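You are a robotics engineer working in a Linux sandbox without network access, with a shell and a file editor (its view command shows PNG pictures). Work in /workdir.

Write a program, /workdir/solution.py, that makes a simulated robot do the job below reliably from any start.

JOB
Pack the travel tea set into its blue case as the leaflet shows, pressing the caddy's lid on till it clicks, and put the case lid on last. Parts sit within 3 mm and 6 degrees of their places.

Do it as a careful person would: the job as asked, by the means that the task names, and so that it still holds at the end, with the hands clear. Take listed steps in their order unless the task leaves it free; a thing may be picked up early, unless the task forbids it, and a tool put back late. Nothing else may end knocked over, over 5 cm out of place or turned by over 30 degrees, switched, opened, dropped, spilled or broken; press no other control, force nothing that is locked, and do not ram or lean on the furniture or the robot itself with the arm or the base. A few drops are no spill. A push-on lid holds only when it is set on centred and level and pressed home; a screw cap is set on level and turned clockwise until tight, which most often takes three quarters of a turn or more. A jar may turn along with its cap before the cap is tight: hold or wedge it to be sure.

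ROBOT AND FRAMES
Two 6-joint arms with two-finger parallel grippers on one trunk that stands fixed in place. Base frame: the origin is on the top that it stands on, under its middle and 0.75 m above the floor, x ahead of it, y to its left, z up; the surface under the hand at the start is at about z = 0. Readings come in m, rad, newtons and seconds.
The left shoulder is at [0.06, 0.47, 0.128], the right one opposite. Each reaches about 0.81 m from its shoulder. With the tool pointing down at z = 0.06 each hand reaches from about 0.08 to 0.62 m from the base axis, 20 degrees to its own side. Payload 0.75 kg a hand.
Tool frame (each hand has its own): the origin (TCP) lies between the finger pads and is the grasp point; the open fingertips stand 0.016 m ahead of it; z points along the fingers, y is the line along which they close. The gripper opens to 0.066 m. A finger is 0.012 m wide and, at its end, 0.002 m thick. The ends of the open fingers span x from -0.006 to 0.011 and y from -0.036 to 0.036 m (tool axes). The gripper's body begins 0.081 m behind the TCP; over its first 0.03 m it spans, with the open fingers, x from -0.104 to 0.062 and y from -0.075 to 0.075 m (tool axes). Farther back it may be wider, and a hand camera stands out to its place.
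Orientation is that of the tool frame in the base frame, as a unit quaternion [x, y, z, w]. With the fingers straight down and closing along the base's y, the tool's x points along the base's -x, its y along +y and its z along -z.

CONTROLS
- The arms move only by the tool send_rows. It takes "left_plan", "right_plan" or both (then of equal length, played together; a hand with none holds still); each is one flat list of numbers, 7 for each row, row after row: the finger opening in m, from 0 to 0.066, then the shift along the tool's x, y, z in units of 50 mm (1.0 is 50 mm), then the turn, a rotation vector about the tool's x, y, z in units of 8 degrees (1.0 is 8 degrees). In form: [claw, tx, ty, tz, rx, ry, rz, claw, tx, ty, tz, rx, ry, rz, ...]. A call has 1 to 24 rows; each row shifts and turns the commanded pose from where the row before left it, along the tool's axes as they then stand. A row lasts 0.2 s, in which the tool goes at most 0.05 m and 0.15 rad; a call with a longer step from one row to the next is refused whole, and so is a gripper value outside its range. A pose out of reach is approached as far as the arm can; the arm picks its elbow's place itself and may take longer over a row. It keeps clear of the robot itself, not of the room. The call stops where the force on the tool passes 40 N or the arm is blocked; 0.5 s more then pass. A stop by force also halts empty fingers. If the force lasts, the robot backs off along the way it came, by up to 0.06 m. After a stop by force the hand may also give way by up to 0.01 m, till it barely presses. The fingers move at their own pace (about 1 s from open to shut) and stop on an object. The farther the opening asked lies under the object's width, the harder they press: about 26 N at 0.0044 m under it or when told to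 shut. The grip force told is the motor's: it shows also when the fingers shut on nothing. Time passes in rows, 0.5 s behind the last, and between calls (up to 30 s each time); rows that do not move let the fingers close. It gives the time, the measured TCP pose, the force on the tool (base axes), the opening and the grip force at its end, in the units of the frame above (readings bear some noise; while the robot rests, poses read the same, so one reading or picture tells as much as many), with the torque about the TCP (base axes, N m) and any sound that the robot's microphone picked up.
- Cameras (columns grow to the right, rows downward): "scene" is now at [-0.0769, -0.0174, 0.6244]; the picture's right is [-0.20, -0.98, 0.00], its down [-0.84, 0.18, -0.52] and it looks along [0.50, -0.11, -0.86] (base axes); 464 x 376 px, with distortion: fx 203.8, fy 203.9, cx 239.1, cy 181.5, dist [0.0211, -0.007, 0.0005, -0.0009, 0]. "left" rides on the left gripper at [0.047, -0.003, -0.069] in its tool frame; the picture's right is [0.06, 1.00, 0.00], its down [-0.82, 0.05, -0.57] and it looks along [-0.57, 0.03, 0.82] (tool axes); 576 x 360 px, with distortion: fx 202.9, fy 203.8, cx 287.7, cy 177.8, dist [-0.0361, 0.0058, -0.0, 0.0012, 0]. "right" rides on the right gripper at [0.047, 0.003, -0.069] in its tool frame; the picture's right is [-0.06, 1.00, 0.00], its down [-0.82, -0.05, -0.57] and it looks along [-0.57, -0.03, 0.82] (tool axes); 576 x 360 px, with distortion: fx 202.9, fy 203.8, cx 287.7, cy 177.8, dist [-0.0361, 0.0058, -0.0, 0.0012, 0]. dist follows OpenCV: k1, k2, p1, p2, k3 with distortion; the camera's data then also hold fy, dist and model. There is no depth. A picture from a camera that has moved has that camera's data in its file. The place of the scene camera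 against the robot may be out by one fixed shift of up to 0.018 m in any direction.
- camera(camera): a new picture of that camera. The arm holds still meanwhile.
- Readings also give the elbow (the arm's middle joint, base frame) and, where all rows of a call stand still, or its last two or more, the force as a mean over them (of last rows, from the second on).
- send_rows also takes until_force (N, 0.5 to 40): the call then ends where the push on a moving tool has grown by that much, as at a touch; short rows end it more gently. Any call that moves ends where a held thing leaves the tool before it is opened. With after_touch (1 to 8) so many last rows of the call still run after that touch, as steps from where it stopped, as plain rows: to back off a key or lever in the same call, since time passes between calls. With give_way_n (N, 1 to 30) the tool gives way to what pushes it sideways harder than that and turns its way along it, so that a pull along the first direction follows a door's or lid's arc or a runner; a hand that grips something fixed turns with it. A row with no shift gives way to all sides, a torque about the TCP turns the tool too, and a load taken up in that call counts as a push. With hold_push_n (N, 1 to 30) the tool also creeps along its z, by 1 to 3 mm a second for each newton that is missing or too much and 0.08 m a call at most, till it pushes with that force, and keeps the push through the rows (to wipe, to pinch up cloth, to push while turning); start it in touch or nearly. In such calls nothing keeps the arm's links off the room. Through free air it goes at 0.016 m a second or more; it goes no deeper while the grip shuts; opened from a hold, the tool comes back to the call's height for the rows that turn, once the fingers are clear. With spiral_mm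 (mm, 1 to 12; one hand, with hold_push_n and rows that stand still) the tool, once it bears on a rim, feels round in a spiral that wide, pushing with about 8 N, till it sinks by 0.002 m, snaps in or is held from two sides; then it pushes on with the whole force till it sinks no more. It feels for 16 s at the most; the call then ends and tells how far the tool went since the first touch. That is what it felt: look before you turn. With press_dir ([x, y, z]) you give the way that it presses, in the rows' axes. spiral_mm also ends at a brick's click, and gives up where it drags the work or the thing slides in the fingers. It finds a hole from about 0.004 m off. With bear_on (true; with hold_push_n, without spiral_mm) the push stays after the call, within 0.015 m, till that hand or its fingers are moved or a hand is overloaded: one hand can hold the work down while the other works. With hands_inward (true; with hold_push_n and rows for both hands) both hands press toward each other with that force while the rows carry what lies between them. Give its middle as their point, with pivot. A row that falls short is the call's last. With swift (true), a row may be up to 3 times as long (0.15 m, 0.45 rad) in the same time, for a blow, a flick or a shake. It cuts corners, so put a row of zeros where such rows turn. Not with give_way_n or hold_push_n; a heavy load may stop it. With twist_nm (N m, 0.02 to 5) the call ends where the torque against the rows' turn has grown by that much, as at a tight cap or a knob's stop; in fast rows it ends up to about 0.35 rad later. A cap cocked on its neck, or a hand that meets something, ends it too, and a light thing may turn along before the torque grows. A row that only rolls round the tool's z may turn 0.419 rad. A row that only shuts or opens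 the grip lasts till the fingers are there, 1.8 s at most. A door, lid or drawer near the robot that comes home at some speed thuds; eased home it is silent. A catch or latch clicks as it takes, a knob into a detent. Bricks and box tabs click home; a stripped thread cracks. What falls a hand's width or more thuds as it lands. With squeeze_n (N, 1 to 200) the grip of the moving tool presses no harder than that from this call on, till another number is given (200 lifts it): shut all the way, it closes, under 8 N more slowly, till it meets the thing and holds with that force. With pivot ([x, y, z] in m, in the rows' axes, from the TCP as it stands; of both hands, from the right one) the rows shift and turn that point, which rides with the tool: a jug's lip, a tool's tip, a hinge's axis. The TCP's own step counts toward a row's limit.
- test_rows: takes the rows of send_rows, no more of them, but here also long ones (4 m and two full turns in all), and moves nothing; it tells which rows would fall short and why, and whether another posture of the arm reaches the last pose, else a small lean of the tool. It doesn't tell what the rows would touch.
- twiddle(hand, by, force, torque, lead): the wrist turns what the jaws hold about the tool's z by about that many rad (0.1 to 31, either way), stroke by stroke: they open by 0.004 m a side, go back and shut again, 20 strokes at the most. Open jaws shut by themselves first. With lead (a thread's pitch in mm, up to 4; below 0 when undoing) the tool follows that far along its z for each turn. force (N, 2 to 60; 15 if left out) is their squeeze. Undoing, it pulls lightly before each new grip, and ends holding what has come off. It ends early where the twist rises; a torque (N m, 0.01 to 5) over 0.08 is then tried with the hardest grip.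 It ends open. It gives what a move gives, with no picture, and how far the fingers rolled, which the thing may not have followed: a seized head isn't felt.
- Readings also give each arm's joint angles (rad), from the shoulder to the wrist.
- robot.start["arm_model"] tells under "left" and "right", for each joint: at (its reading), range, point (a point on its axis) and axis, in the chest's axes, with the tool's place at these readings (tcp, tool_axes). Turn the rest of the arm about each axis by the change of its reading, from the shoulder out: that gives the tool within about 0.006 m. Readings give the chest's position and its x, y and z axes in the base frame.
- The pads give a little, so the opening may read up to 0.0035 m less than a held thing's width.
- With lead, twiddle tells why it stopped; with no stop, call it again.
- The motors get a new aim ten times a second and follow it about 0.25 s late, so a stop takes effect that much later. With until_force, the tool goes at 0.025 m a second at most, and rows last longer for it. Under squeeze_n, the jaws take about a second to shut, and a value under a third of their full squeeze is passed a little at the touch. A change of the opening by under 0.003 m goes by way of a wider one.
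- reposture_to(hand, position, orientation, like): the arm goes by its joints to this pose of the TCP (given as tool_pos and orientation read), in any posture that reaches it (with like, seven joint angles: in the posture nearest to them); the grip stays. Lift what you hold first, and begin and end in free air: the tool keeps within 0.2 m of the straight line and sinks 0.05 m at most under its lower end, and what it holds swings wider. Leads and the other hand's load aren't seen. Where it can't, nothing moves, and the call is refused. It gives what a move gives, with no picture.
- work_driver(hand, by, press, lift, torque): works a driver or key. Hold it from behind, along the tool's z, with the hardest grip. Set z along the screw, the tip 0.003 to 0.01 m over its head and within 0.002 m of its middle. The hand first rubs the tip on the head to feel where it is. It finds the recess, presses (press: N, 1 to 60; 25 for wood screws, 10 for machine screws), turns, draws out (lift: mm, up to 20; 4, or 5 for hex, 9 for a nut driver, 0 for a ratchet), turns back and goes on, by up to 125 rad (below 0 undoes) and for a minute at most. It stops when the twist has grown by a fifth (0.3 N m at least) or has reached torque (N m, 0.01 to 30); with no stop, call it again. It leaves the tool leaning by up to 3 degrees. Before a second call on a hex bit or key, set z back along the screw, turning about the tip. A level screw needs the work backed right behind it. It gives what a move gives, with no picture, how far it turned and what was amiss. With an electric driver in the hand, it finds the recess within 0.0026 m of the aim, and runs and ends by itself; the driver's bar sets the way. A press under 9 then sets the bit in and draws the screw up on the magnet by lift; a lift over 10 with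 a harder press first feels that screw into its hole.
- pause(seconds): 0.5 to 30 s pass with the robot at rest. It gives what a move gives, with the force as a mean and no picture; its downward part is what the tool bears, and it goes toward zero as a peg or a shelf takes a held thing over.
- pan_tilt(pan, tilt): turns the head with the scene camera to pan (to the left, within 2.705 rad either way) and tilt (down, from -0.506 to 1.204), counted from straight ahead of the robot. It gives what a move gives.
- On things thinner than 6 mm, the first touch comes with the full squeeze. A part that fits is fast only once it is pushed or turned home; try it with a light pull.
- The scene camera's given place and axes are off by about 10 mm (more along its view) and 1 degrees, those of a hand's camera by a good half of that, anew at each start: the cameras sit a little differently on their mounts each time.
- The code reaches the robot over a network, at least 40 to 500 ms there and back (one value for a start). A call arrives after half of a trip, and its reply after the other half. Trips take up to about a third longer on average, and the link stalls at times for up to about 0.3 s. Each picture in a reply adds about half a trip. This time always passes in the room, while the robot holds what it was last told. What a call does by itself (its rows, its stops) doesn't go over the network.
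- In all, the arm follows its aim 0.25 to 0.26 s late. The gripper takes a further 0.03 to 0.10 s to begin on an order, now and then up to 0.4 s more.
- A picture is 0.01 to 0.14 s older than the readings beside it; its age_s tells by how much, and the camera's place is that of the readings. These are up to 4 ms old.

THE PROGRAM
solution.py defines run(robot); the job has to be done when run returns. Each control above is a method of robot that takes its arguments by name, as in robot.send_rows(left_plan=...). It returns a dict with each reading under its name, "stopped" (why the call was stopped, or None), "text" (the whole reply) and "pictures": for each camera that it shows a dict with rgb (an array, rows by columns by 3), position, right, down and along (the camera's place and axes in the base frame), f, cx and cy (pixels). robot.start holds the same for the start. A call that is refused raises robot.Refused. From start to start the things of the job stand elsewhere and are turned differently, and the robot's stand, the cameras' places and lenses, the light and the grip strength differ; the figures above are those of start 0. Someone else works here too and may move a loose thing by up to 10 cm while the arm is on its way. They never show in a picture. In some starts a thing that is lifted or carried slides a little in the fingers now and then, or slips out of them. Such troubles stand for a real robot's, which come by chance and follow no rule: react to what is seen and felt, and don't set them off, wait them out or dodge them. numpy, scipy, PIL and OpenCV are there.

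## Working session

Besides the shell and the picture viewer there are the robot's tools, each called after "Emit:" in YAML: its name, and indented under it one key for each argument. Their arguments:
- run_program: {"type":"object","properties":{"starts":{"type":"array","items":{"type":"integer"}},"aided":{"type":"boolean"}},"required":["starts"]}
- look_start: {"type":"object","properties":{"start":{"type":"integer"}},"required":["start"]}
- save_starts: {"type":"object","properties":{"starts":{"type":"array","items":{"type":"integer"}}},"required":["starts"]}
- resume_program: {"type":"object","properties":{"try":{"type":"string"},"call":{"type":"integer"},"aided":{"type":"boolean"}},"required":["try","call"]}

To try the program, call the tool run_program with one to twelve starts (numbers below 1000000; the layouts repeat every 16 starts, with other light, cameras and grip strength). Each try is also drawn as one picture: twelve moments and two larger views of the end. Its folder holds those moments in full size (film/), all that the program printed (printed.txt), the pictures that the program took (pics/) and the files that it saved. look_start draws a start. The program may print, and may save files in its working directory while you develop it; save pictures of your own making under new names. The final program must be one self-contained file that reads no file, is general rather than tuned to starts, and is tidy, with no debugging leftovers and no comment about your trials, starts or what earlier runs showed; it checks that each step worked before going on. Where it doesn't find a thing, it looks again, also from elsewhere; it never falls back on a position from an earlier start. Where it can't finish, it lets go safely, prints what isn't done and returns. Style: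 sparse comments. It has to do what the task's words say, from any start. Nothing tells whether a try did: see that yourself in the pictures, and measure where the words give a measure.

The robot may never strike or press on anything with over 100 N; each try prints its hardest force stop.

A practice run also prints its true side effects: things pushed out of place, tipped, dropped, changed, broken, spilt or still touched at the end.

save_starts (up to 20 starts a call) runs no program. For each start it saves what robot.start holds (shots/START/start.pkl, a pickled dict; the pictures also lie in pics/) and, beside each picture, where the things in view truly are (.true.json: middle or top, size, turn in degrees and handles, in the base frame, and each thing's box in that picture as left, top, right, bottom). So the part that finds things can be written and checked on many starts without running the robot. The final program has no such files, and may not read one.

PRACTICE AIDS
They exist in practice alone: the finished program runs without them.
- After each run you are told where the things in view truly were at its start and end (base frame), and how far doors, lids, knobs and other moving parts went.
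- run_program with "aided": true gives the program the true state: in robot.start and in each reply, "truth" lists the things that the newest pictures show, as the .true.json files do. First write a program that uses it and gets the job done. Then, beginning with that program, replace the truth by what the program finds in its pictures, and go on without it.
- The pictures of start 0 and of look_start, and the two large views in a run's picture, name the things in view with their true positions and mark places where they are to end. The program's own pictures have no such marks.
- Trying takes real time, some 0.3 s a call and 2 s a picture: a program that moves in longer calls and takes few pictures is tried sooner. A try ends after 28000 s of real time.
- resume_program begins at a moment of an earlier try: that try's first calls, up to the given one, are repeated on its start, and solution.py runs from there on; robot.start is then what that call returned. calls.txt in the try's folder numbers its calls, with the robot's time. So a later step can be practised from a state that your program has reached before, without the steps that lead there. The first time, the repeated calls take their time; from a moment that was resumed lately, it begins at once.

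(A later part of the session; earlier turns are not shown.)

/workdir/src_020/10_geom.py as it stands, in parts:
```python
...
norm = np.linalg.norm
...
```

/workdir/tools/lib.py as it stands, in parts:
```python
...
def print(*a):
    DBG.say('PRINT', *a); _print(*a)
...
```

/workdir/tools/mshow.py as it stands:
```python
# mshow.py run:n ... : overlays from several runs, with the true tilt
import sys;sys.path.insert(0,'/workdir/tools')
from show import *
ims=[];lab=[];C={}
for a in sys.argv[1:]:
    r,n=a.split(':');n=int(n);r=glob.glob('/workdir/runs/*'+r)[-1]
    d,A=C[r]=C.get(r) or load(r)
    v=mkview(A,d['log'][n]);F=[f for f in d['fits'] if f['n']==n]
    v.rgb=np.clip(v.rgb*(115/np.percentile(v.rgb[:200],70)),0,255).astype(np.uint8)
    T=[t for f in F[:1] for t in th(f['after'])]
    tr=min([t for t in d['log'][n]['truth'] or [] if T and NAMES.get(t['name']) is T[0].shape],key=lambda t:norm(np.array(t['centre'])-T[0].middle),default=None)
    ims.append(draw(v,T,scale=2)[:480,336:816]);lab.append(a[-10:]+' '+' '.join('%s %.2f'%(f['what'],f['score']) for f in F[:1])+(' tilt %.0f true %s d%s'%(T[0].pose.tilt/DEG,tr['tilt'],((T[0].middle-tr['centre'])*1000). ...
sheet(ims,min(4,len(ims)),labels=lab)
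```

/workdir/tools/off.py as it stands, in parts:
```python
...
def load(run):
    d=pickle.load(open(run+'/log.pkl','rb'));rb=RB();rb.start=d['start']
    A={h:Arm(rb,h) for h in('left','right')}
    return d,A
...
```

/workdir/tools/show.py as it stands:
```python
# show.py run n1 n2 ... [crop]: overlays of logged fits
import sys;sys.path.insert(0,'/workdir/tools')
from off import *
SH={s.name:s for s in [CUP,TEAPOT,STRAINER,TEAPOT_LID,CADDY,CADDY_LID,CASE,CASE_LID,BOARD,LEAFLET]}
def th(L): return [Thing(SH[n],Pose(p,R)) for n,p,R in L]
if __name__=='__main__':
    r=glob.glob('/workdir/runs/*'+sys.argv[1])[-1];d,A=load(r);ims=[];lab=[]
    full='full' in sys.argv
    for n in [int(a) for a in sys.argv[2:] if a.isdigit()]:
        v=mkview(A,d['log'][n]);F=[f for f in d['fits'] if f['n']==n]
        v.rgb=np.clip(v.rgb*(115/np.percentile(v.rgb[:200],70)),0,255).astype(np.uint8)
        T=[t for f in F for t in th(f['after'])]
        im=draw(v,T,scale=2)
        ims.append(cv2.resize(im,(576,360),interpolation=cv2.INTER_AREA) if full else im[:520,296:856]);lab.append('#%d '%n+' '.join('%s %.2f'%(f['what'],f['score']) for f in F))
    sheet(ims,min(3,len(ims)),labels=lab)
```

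```bash
cd /workdir && cat > tools/tstack.py <<'E'
# true offsets of packed parts in the case against what the program stored
import sys,glob,pickle,numpy as np
SL={'green travel teapot':[(31.2,66.3)],'steel tea strainer':[(31.2,66.3)],'green teapot lid':[(31.2,66.3)],'red tea caddy':[(35.1,-70.1)],'gold caddy lid':[(35.1,-70.1)],'green tea cup':[(36.1,-4.9),(-37.1,66.3),(-37.1,-2.9),(-37.1,-70.1)]}
MY={'teapot':'green travel teapot','strainer':'steel tea strainer','teapot lid':'green teapot lid','caddy':'red tea caddy','caddy lid':'gold caddy lid','cup':'green tea cup'}
R={}
for r in sorted(sum([glob.glob('/workdir/runs/'+p+'*') for p in sys.argv[1:]],[])):
    try: d=pickle.load(open(r+'/log.pkl','rb'))
    except: continue
    ns=[f['n'] for f in d['fits'] if f['what']=='look' and f['after'][0][0]=='case lid']
    if not ns or not d['log'][ns[0]]['truth']: continue
    last={};case=None
    for e in d['log'][:ns[0]][-8:]:
        for t in e['truth'] or []:
            if t['name']=='tea set case': case=t
    for e in d['log'][:ns[0]][-4:]:
        for t in e['truth'] or []:
            if t['name'] in SL:
                p=(np.array(t['centre'])-case['centre'])[:2]*1000
                if 'travel' in t['name']: p-=6.5*np.array([np.cos(np.radians(t['yaw'])),np.sin(np.radians(t['yaw']))])
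                k=min(range(len(SL[t['name']])),key=lambda k:np.linalg.norm(p-SL[t['name']][k]));last[t['name'],k]=p-SL[t['name']][k]
    st=[s for s in d['states'].values() if len(s['packed'])==9][0]
    for n,p,_,_ in st['packed']:
        N=MY[n];k=min(range(len(SL[N])),key=lambda k:np.linalg.norm(p[:2]*1000-SL[N][k]))
        if (N,k) in last: R.setdefault((n,k),[]).append([*last[N,k],*(p[:2]*1000-SL[N][k])])
np.set_printoptions(precision=1,suppress=True,floatmode='fixed')
for k,v in R.items():
    v=np.array(v);print(k,len(v),'true',v[:,:2].mean(0),v[:,:2].std(0),'max',np.linalg.norm(v[:,:2],axis=1).max().round(1),'| stored-true',(v[:,2:]-v[:,:2]).mean(0),(v[:,2:]-v[:,:2]).std(0))
E
python3 tools/tstack.py 016 018 019 020; python3 - <<'E'
import json,glob
f=sorted(glob.glob('/workdir/shots/*/pics/*scene*.true.json'))[0];j=json.load(open(f));print(f,type(j), list(j)[:5] if isinstance(j,dict) else '')
L=j if isinstance(j,list) else j.get('things')
print([t for t in L if 'tea set case' in str(t.get('name')) or 'travel' in str(t.get('name'))])
E
```

```text
('teapot', 0) 24 true [ 0.3 -0.8] [1.0 0.8] max 3.0 | stored-true [0.0 0.2] [0.9 0.7]
('strainer', 0) 24 true [ 0.8 -0.9] [1.1 1.1] max 3.8 | stored-true [-0.3  0.3] [0.6 0.7]
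('teapot lid', 0) 24 true [ 0.8 -0.9] [1.1 1.4] max 3.8 | stored-true [-0.2 -0.0] [0.6 0.8]
('cup', 0) 24 true [ 0.3 -0.1] [0.7 0.7] max 1.9 | stored-true [0.0 0.2] [0.5 0.8]
('cup', 1) 24 true [ 0.5 -0.3] [0.7 0.9] max 2.7 | stored-true [0.1 0.0] [0.8 0.6]
('cup', 2) 24 true [ 0.4 -0.1] [0.7 1.1] max 2.2 | stored-true [ 0.4 -0.4] [0.4 1.0]
('cup', 3) 24 true [0.3 0.5] [0.7 0.9] max 2.8 | stored-true [-0.0  0.0] [0.9 0.6]
('caddy', 0) 24 true [0.2 0.5] [0.8 0.7] max 2.1 | stored-true [-0.0 -0.2] [0.9 0.9]
('caddy lid', 0) 24 true [0.2 0.5] [0.8 0.7] max 2.1 | stored-true [0.0 0.1] [1.0 1.1]
/workdir/shots/0/pics/000_scene.true.json <class 'dict'> ['time_s', 'things']
[{'name': 'green travel teapot', 'centre': [0.385, 0.198, 0.037], 'size': [0.07, 0.057, 0.056], 'yaw': -90.0, 'tilt': 0, 'foot_top_z': [0.009, 0.065], 'box': [139, 158, 161, 179]}, {'name': 'tea set case', 'centre': [0.35, -0.04, 0.023], 'size': [0.216, 0.148, 0.028], 'yaw': -90.0, 'tilt': 0, 'foot_top_z': [0.009, 0.037], 'box': [191, 144, 259, 192]}]
```

View /workdir/start0/pics/000_scene.png

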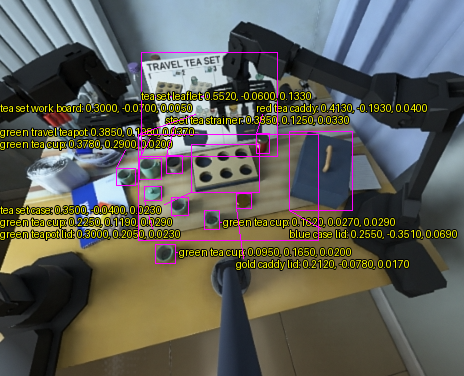

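```bash
cd /workdir && for a in "39 15.45" "41 15.10" "43 12.85"; do set -- $a; n=$(grep -n "left $2" runs/020_start$1/debug.txt | cut -d: -f1); head -$n runs/020_start$1/debug.txt | grep PLAN | tail -1; sed -n "$((n-7)),$((n+14))p" runs/020_start$1/debug.txt | grep -v "case case" | cut -c1-130; done
```

```text
 344 PLAN cup at [107.1 226.8  -0.7] tilt 0 left cost 1.9 pitch -9 yaw -60->-59 direct
 365   #54 hand cup s=0.63 n=57 [-0.0  0.1  0.1] [ 0.1 -0.0  0.0] [ 2.4 -0.1  4.7]
 367   hover error [ 0.4  0.0 -1.7 -0.2 -0.0  0.1]
 368    free [-0.1  1.2 23.6] [-5.5 12.3 -1.9]
 370    down 20.22 [ 1.3 -1.4 23.2] [ 1.1 -1.9  2.1]
 371    down 16.85 [ 0.7 -0.9 18.6] [ 0.9 -3.1  2.0]
 372    down 13.48 [ 1.1 -1.7 18.5] [ 0.1 -1.2  4.0]
 373   left 15.45
 374   #55 hand cup s=0.61 n=56 [-0.0  0.0  0.0] [ 0.0  0.0 -0.0] [ 2.5 -0.1  4.7]
 376   hover error [ 0.2  0.1  0.1 -0.1  0.1  0.1]
 376   #56 hand cup s=0.63 n=57 [ 0.0  0.0 -0.0] [ 0.0 -0.1 -0.0] [ 2.4 -0.1  4.7]
 376   hover error [ 0.1 -0.0 -0.2  0.1 -0.2  0.0]
 378    free [ 1.3  0.1 22.7] [ 1.1 -2.2  2.4]
 379    down 19.50 [-1.0 -0.4 19.9] [  7.4 -13.9  -1.2]
 380    down 16.25 [-0.0  0.2 16.6] [  6.6 -13.3  -1.3]
 381    down 13.00 [ 0.9  0.5 13.7] [1.4 0.2 1.9]
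 382    down 9.75 [ 0.5  0.3 10.8] [ 1.0 -0.2  1.5]
 383    down 6.50 [ 0.9 -0.4  6.9] [-0.1 -0.4  3.0]
 384    down 3.25 [-0.8  0.1  3.1] [-3.3  7.5  0.8]
 385    down 0.00 [-0.0 -1.2  2.8] [ 2.2 -6.4  9.3]
 365 PLAN cup at [150.1 215.1   6.7] tilt 22 left cost 2.0 pitch -9 yaw 180->-59 direct
 395   hover error [ 0.5  0.4 -0.2 -0.1 -0.0 -0.2]
 396    free [ 0.7 -0.5 25.6] [ 0.9 -1.8  3.0]
 397    down 22.44 [-0.3 -0.1 22.6] [ 0.7 -1.4  2.3]
 398    down 19.24 [-1.3 -0.9 20.1] [  6.2 -13.1  -0.2]
 399    down 16.03 [-1.0 -0.5 18.2] [  6.1 -12.9   2.4]
 400    down 12.82 [ 0.1 -1.2 18.1] [-6.1 13.8  3.1]
 401   left 15.10
 402   #60 hand cup s=0.73 n=64 [-0.1  0.1  0.1] [0.4 0.4 0.0] [2.5 0.3 1.9]
 405   hover error [-0.3 -0.3  2.1 -0.3  0.1  0.2]
 405   #61 hand cup s=0.73 n=64 [0.0 0.0 0.0] [ 0.1 -0.1 -0.0] [2.5 0.3 1.9]
 405   hover error [ 0.1 -0.3  2.1 -0.3  0.0  0.1]
 406    free [ 1.0 -0.4 28.3] [-0.2 -1.0  2.0]
 408    down 24.79 [ 1.2 -1.1 27.5] [  5.8 -11.9   0.8]
 409    down 21.25 [-0.9 -0.9 21.9] [-2.6  3.6  1.1]
 410    down 17.71 [ 0.3 -1.2 18.6] [ 1.0 -2.3  3.5]
 411    down 14.16 [ 0.2  1.0 12.7] [  8.4 -15.8  -0.3]
 412    down 9.56 [-0.7  0.1  8.7] [ 0.9 -4.5  2.1]
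 413    down 5.81 [-0.3 -0.3  7.1] [-4.0  8.0 -1.3]
 414    down 2.91 [1.0 0.8 2.7] [-2.8  6.1  1.9]
 384 PLAN cup at [124.1 240.3   0.6] tilt 0 left cost 1.3 pitch 0 yaw 45->45 direct
 412   hover error [-0.0  0.3 -0.5 -0.5 -0.3  0.0]
 414    free [-0.7  0.9 25.1] [-6.6 10.8 -1.4]
 416    down 21.51 [-0.3  0.8 19.5] [-4.1  6.2 -0.6]
 417    down 16.26 [ 0.5 -0.7 17.7] [  6.7 -10.8  -0.7]
 419    down 13.00 [-0.6 -1.5 15.9] [ 1.9 -4.4 10.3]
 420    down 9.75 [-0.7 -1.7 15.8] [ 1.2 -2.7 12.7]
 422   left 12.85
 423   #51 hand cup s=0.69 n=64 [0.6 0.3 0.6] [ 1.0 -2.3  0.0] [2.9 0.1 2.6]
 429   hover error [1.5 1.7 0.0 0.4 0.0 0.1]
 429   #52 hand cup s=0.70 n=65 [ 0.1 -0.0 -0.1] [-0.1 -0.3  0.0] [2.9 0.1 2.7]
 431   hover error [ 0.5  0.2  0.0  0.1  0.0 -0.1]
 433    free [-0.3  0.2 25.4] [0.1 3.3 1.5]
 434    down 22.25 [ 0.2 -0.1 19.9] [ 4.9 -4.6  0.7]
 436    down 16.62 [-1.4 -1.4 18.7] [-0.9  1.2  1.3]
 437    down 13.29 [ 0.2 -0.5 15.9] [ 1.8 -2.9  2.7]
 438    down 9.97 [-0.2 -0.0 10.8] [ 1.5 -4.6  0.9]
 440    down 6.65 [-0.2  0.4  8.7] [-6.7  9.5 -1.1]
 441    down 3.32 [-0.2 -0.3  6.0] [-1.2  1.0  2.3]
 443    down 0.00 [ 0.3 -0.8  3.3] [ 0.0 -1.1  2.5]
```

```bash
cd /workdir && awk '/DROP strainer/{f=1} /strainer has shifted/{f=0} f' runs/020_start50/debug.txt | grep -vE "case case| down |hover|checkpoint| free " | cut -c1-130
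```

```text
 186 DROP strainer 0.52 [378.3  91.7  76.3]
 190 PRINT the strainer was let fall
 208   discover strainer:0.30 [382.7  94.0   0.4]
 208 PLAN strainer at [381.7  94.4   0.4] tilt 0 left cost 3.0 pitch 9 yaw -105->75 direct
 226   #29 look strainer s=0.40 n=0 [-0.7 -3.6  8.5] [ 0.2  0.1 -0.0]
 226   discover strainer:0.42 [381.7  75.3  10.9]
 226 PRINT the strainer is not where it was
 226 PLAN strainer at [381.7  75.3  10.9] tilt 21 left cost 3.2 pitch -9 yaw 90->0 direct
 237   #30 look strainer s=0.55 n=0 [-1.2  6.3  0.7] [19.2  1.7 -0.2]
 237 PRINT the strainer is turned otherwise than it seemed
 237 PLAN strainer at [380.5  90.7  10.1] tilt 0 left cost 3.1 pitch 9 yaw -60->180 direct
 245   #31 look strainer s=0.45 n=57 [ 0.5  0.6 -1.1] [ 0.4 -0.6  0.0]
 247   #32 look strainer s=0.46 n=118 [0.3 0.3 0.1] [ 0.6 -0.9  0.0]
 254   grasp error [ 0.1 -0.2 -1.5] width 50.10 22.50
 256   #33 hand strainer s=0.46 n=50 [-0.2 -0.0  0.6] [-0.1  0.7  0.0] [ 3.0  0.1 10.8]
 256   low 20 [62.0 82.0 85.0 89.0 89.0 90.0 91.0 91.0 91.0 90.0 92.0 92.0 92.0 90.0 90.0 90.0 90.0 91.0 91.0 85.0]
 262   #34 hand strainer s=0.52 n=49 [-2.1 -0.2 -1.5] [ 0.3  5.3 -0.0] [ 2.4  0.3 12.3]
 267   #35 hand strainer s=0.53 n=50 [-0.0  0.0  0.0] [-0.1  0.1 -0.0] [ 2.4  0.3 12.3]
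 279   left 25.00
 283   #36 hand strainer s=0.34 n=39 [ 2.9 -0.1  0.3] [ -2.8 -10.1  -0.2] [ 2.0 -0.6 12.1]
 288   #37 hand strainer s=0.23 n=26 [0.3 0.2 0.9] [ 2.3  0.6 -0.0] [ 2.5 -0.1 11.3]
 302   left 22.66
 306   #38 hand strainer s=0.34 n=41 [ 5.1 -0.0  2.7] [ -0.9 -16.6  -0.2] [ 2.3 -0.4  9.3]
 311   #39 hand strainer s=0.48 n=58 [-0.7 -0.2 -0.3] [ 1.3 -2.0  0.2] [0.9 0.2 9.9]
 322   left 32.00
 323   #40 hand strainer s=0.48 n=59 [0.1 0.0 0.1] [ 0.1 -0.4  0.0] [0.9 0.2 9.8]
 328   #41 hand strainer s=0.47 n=57 [-0.0 -0.0  0.0] [-0.0  0.1 -0.0] [0.9 0.3 9.8]
 341   left 24.89
 345   #42 hand strainer s=0.39 n=46 [3.9 0.2 1.5] [ -0.2 -14.8   1.1] [-0.3  0.1  9.4]
```

```bash
cd /workdir && python3 tools/mshow.py 020_start50:33 020_start50:34 020_start50:35 020_start50:36 020_start50:38 020_start50:39 020_start50:41 020_start50:42
```

```text
(no output)
```

View /workdir/v/a.png

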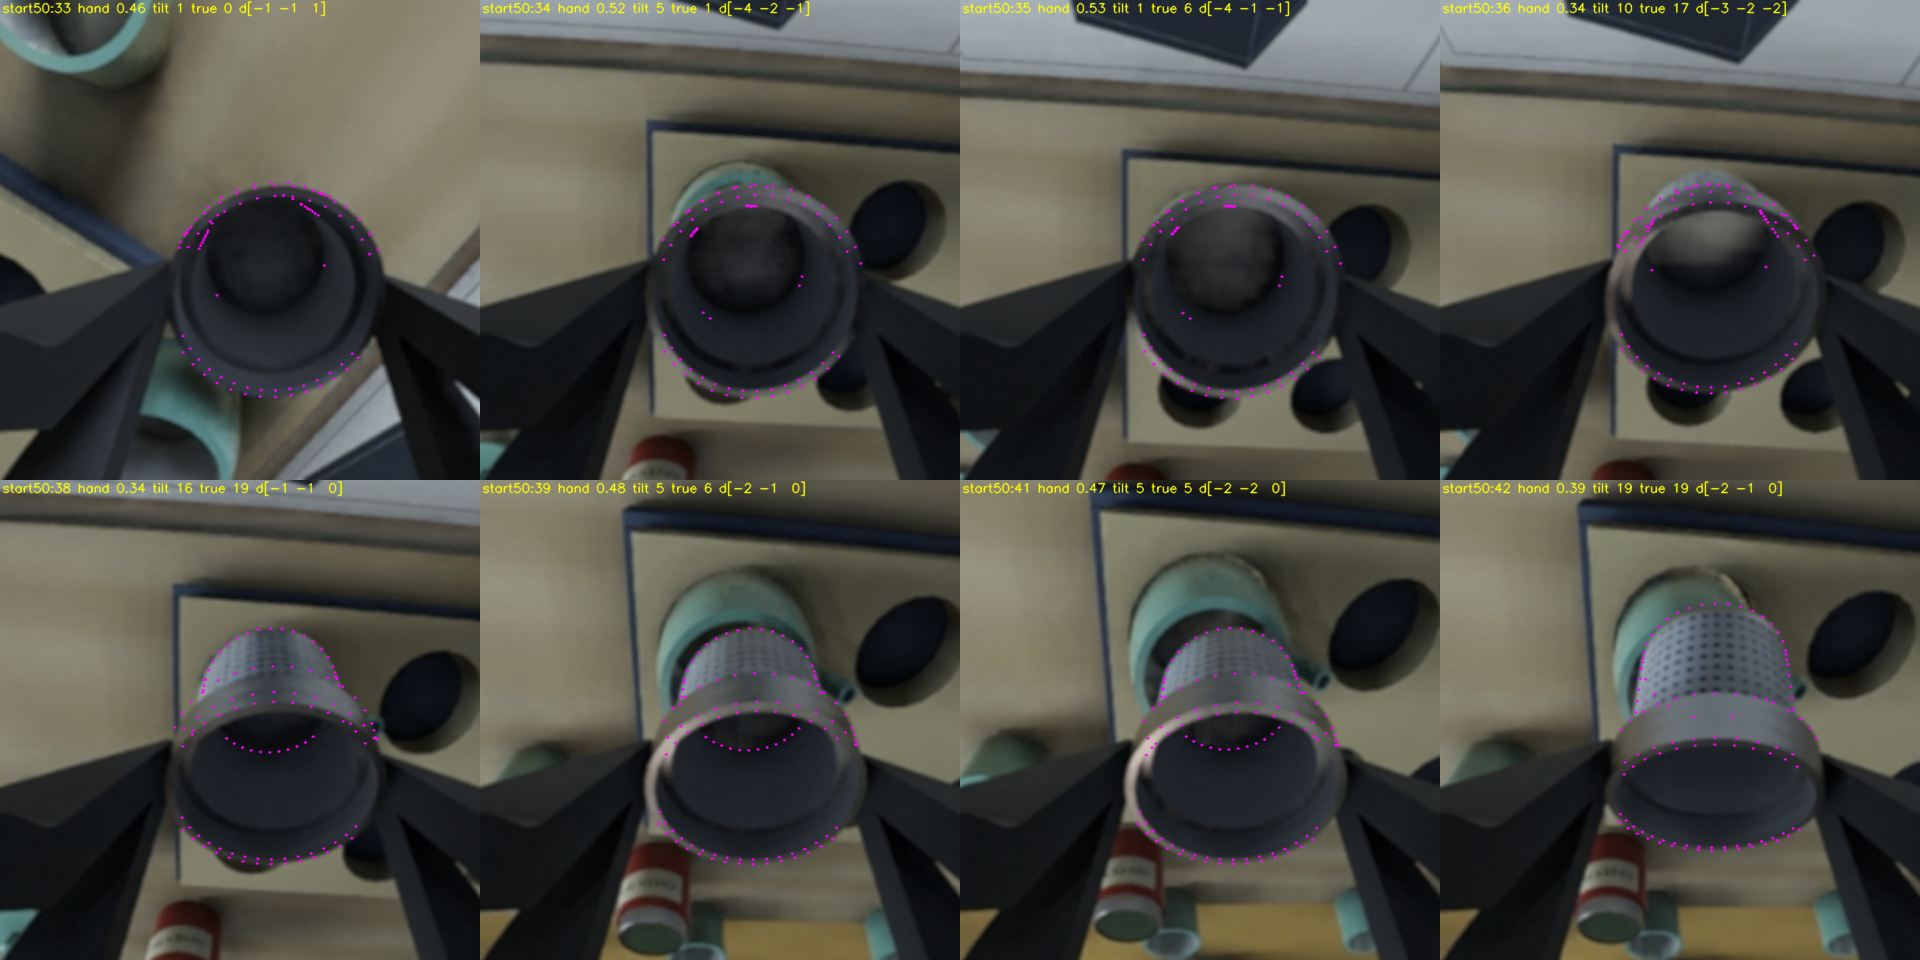

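```bash
cd /workdir && ls && wc -l src/*.py
```

```text
pics
runs
shots
solution.py
src
src_015
src_018
src_019
src_020
start0
tools
v
  192 src/10_geom.py
  233 src/20_arm.py
  242 src/30_shapes.py
   86 src/40_vision.py
  274 src/45_search.py
   82 src/50_calib.py
  189 src/60_plan.py
  168 src/65_table.py
  488 src/70_task.py
 1954 total
```

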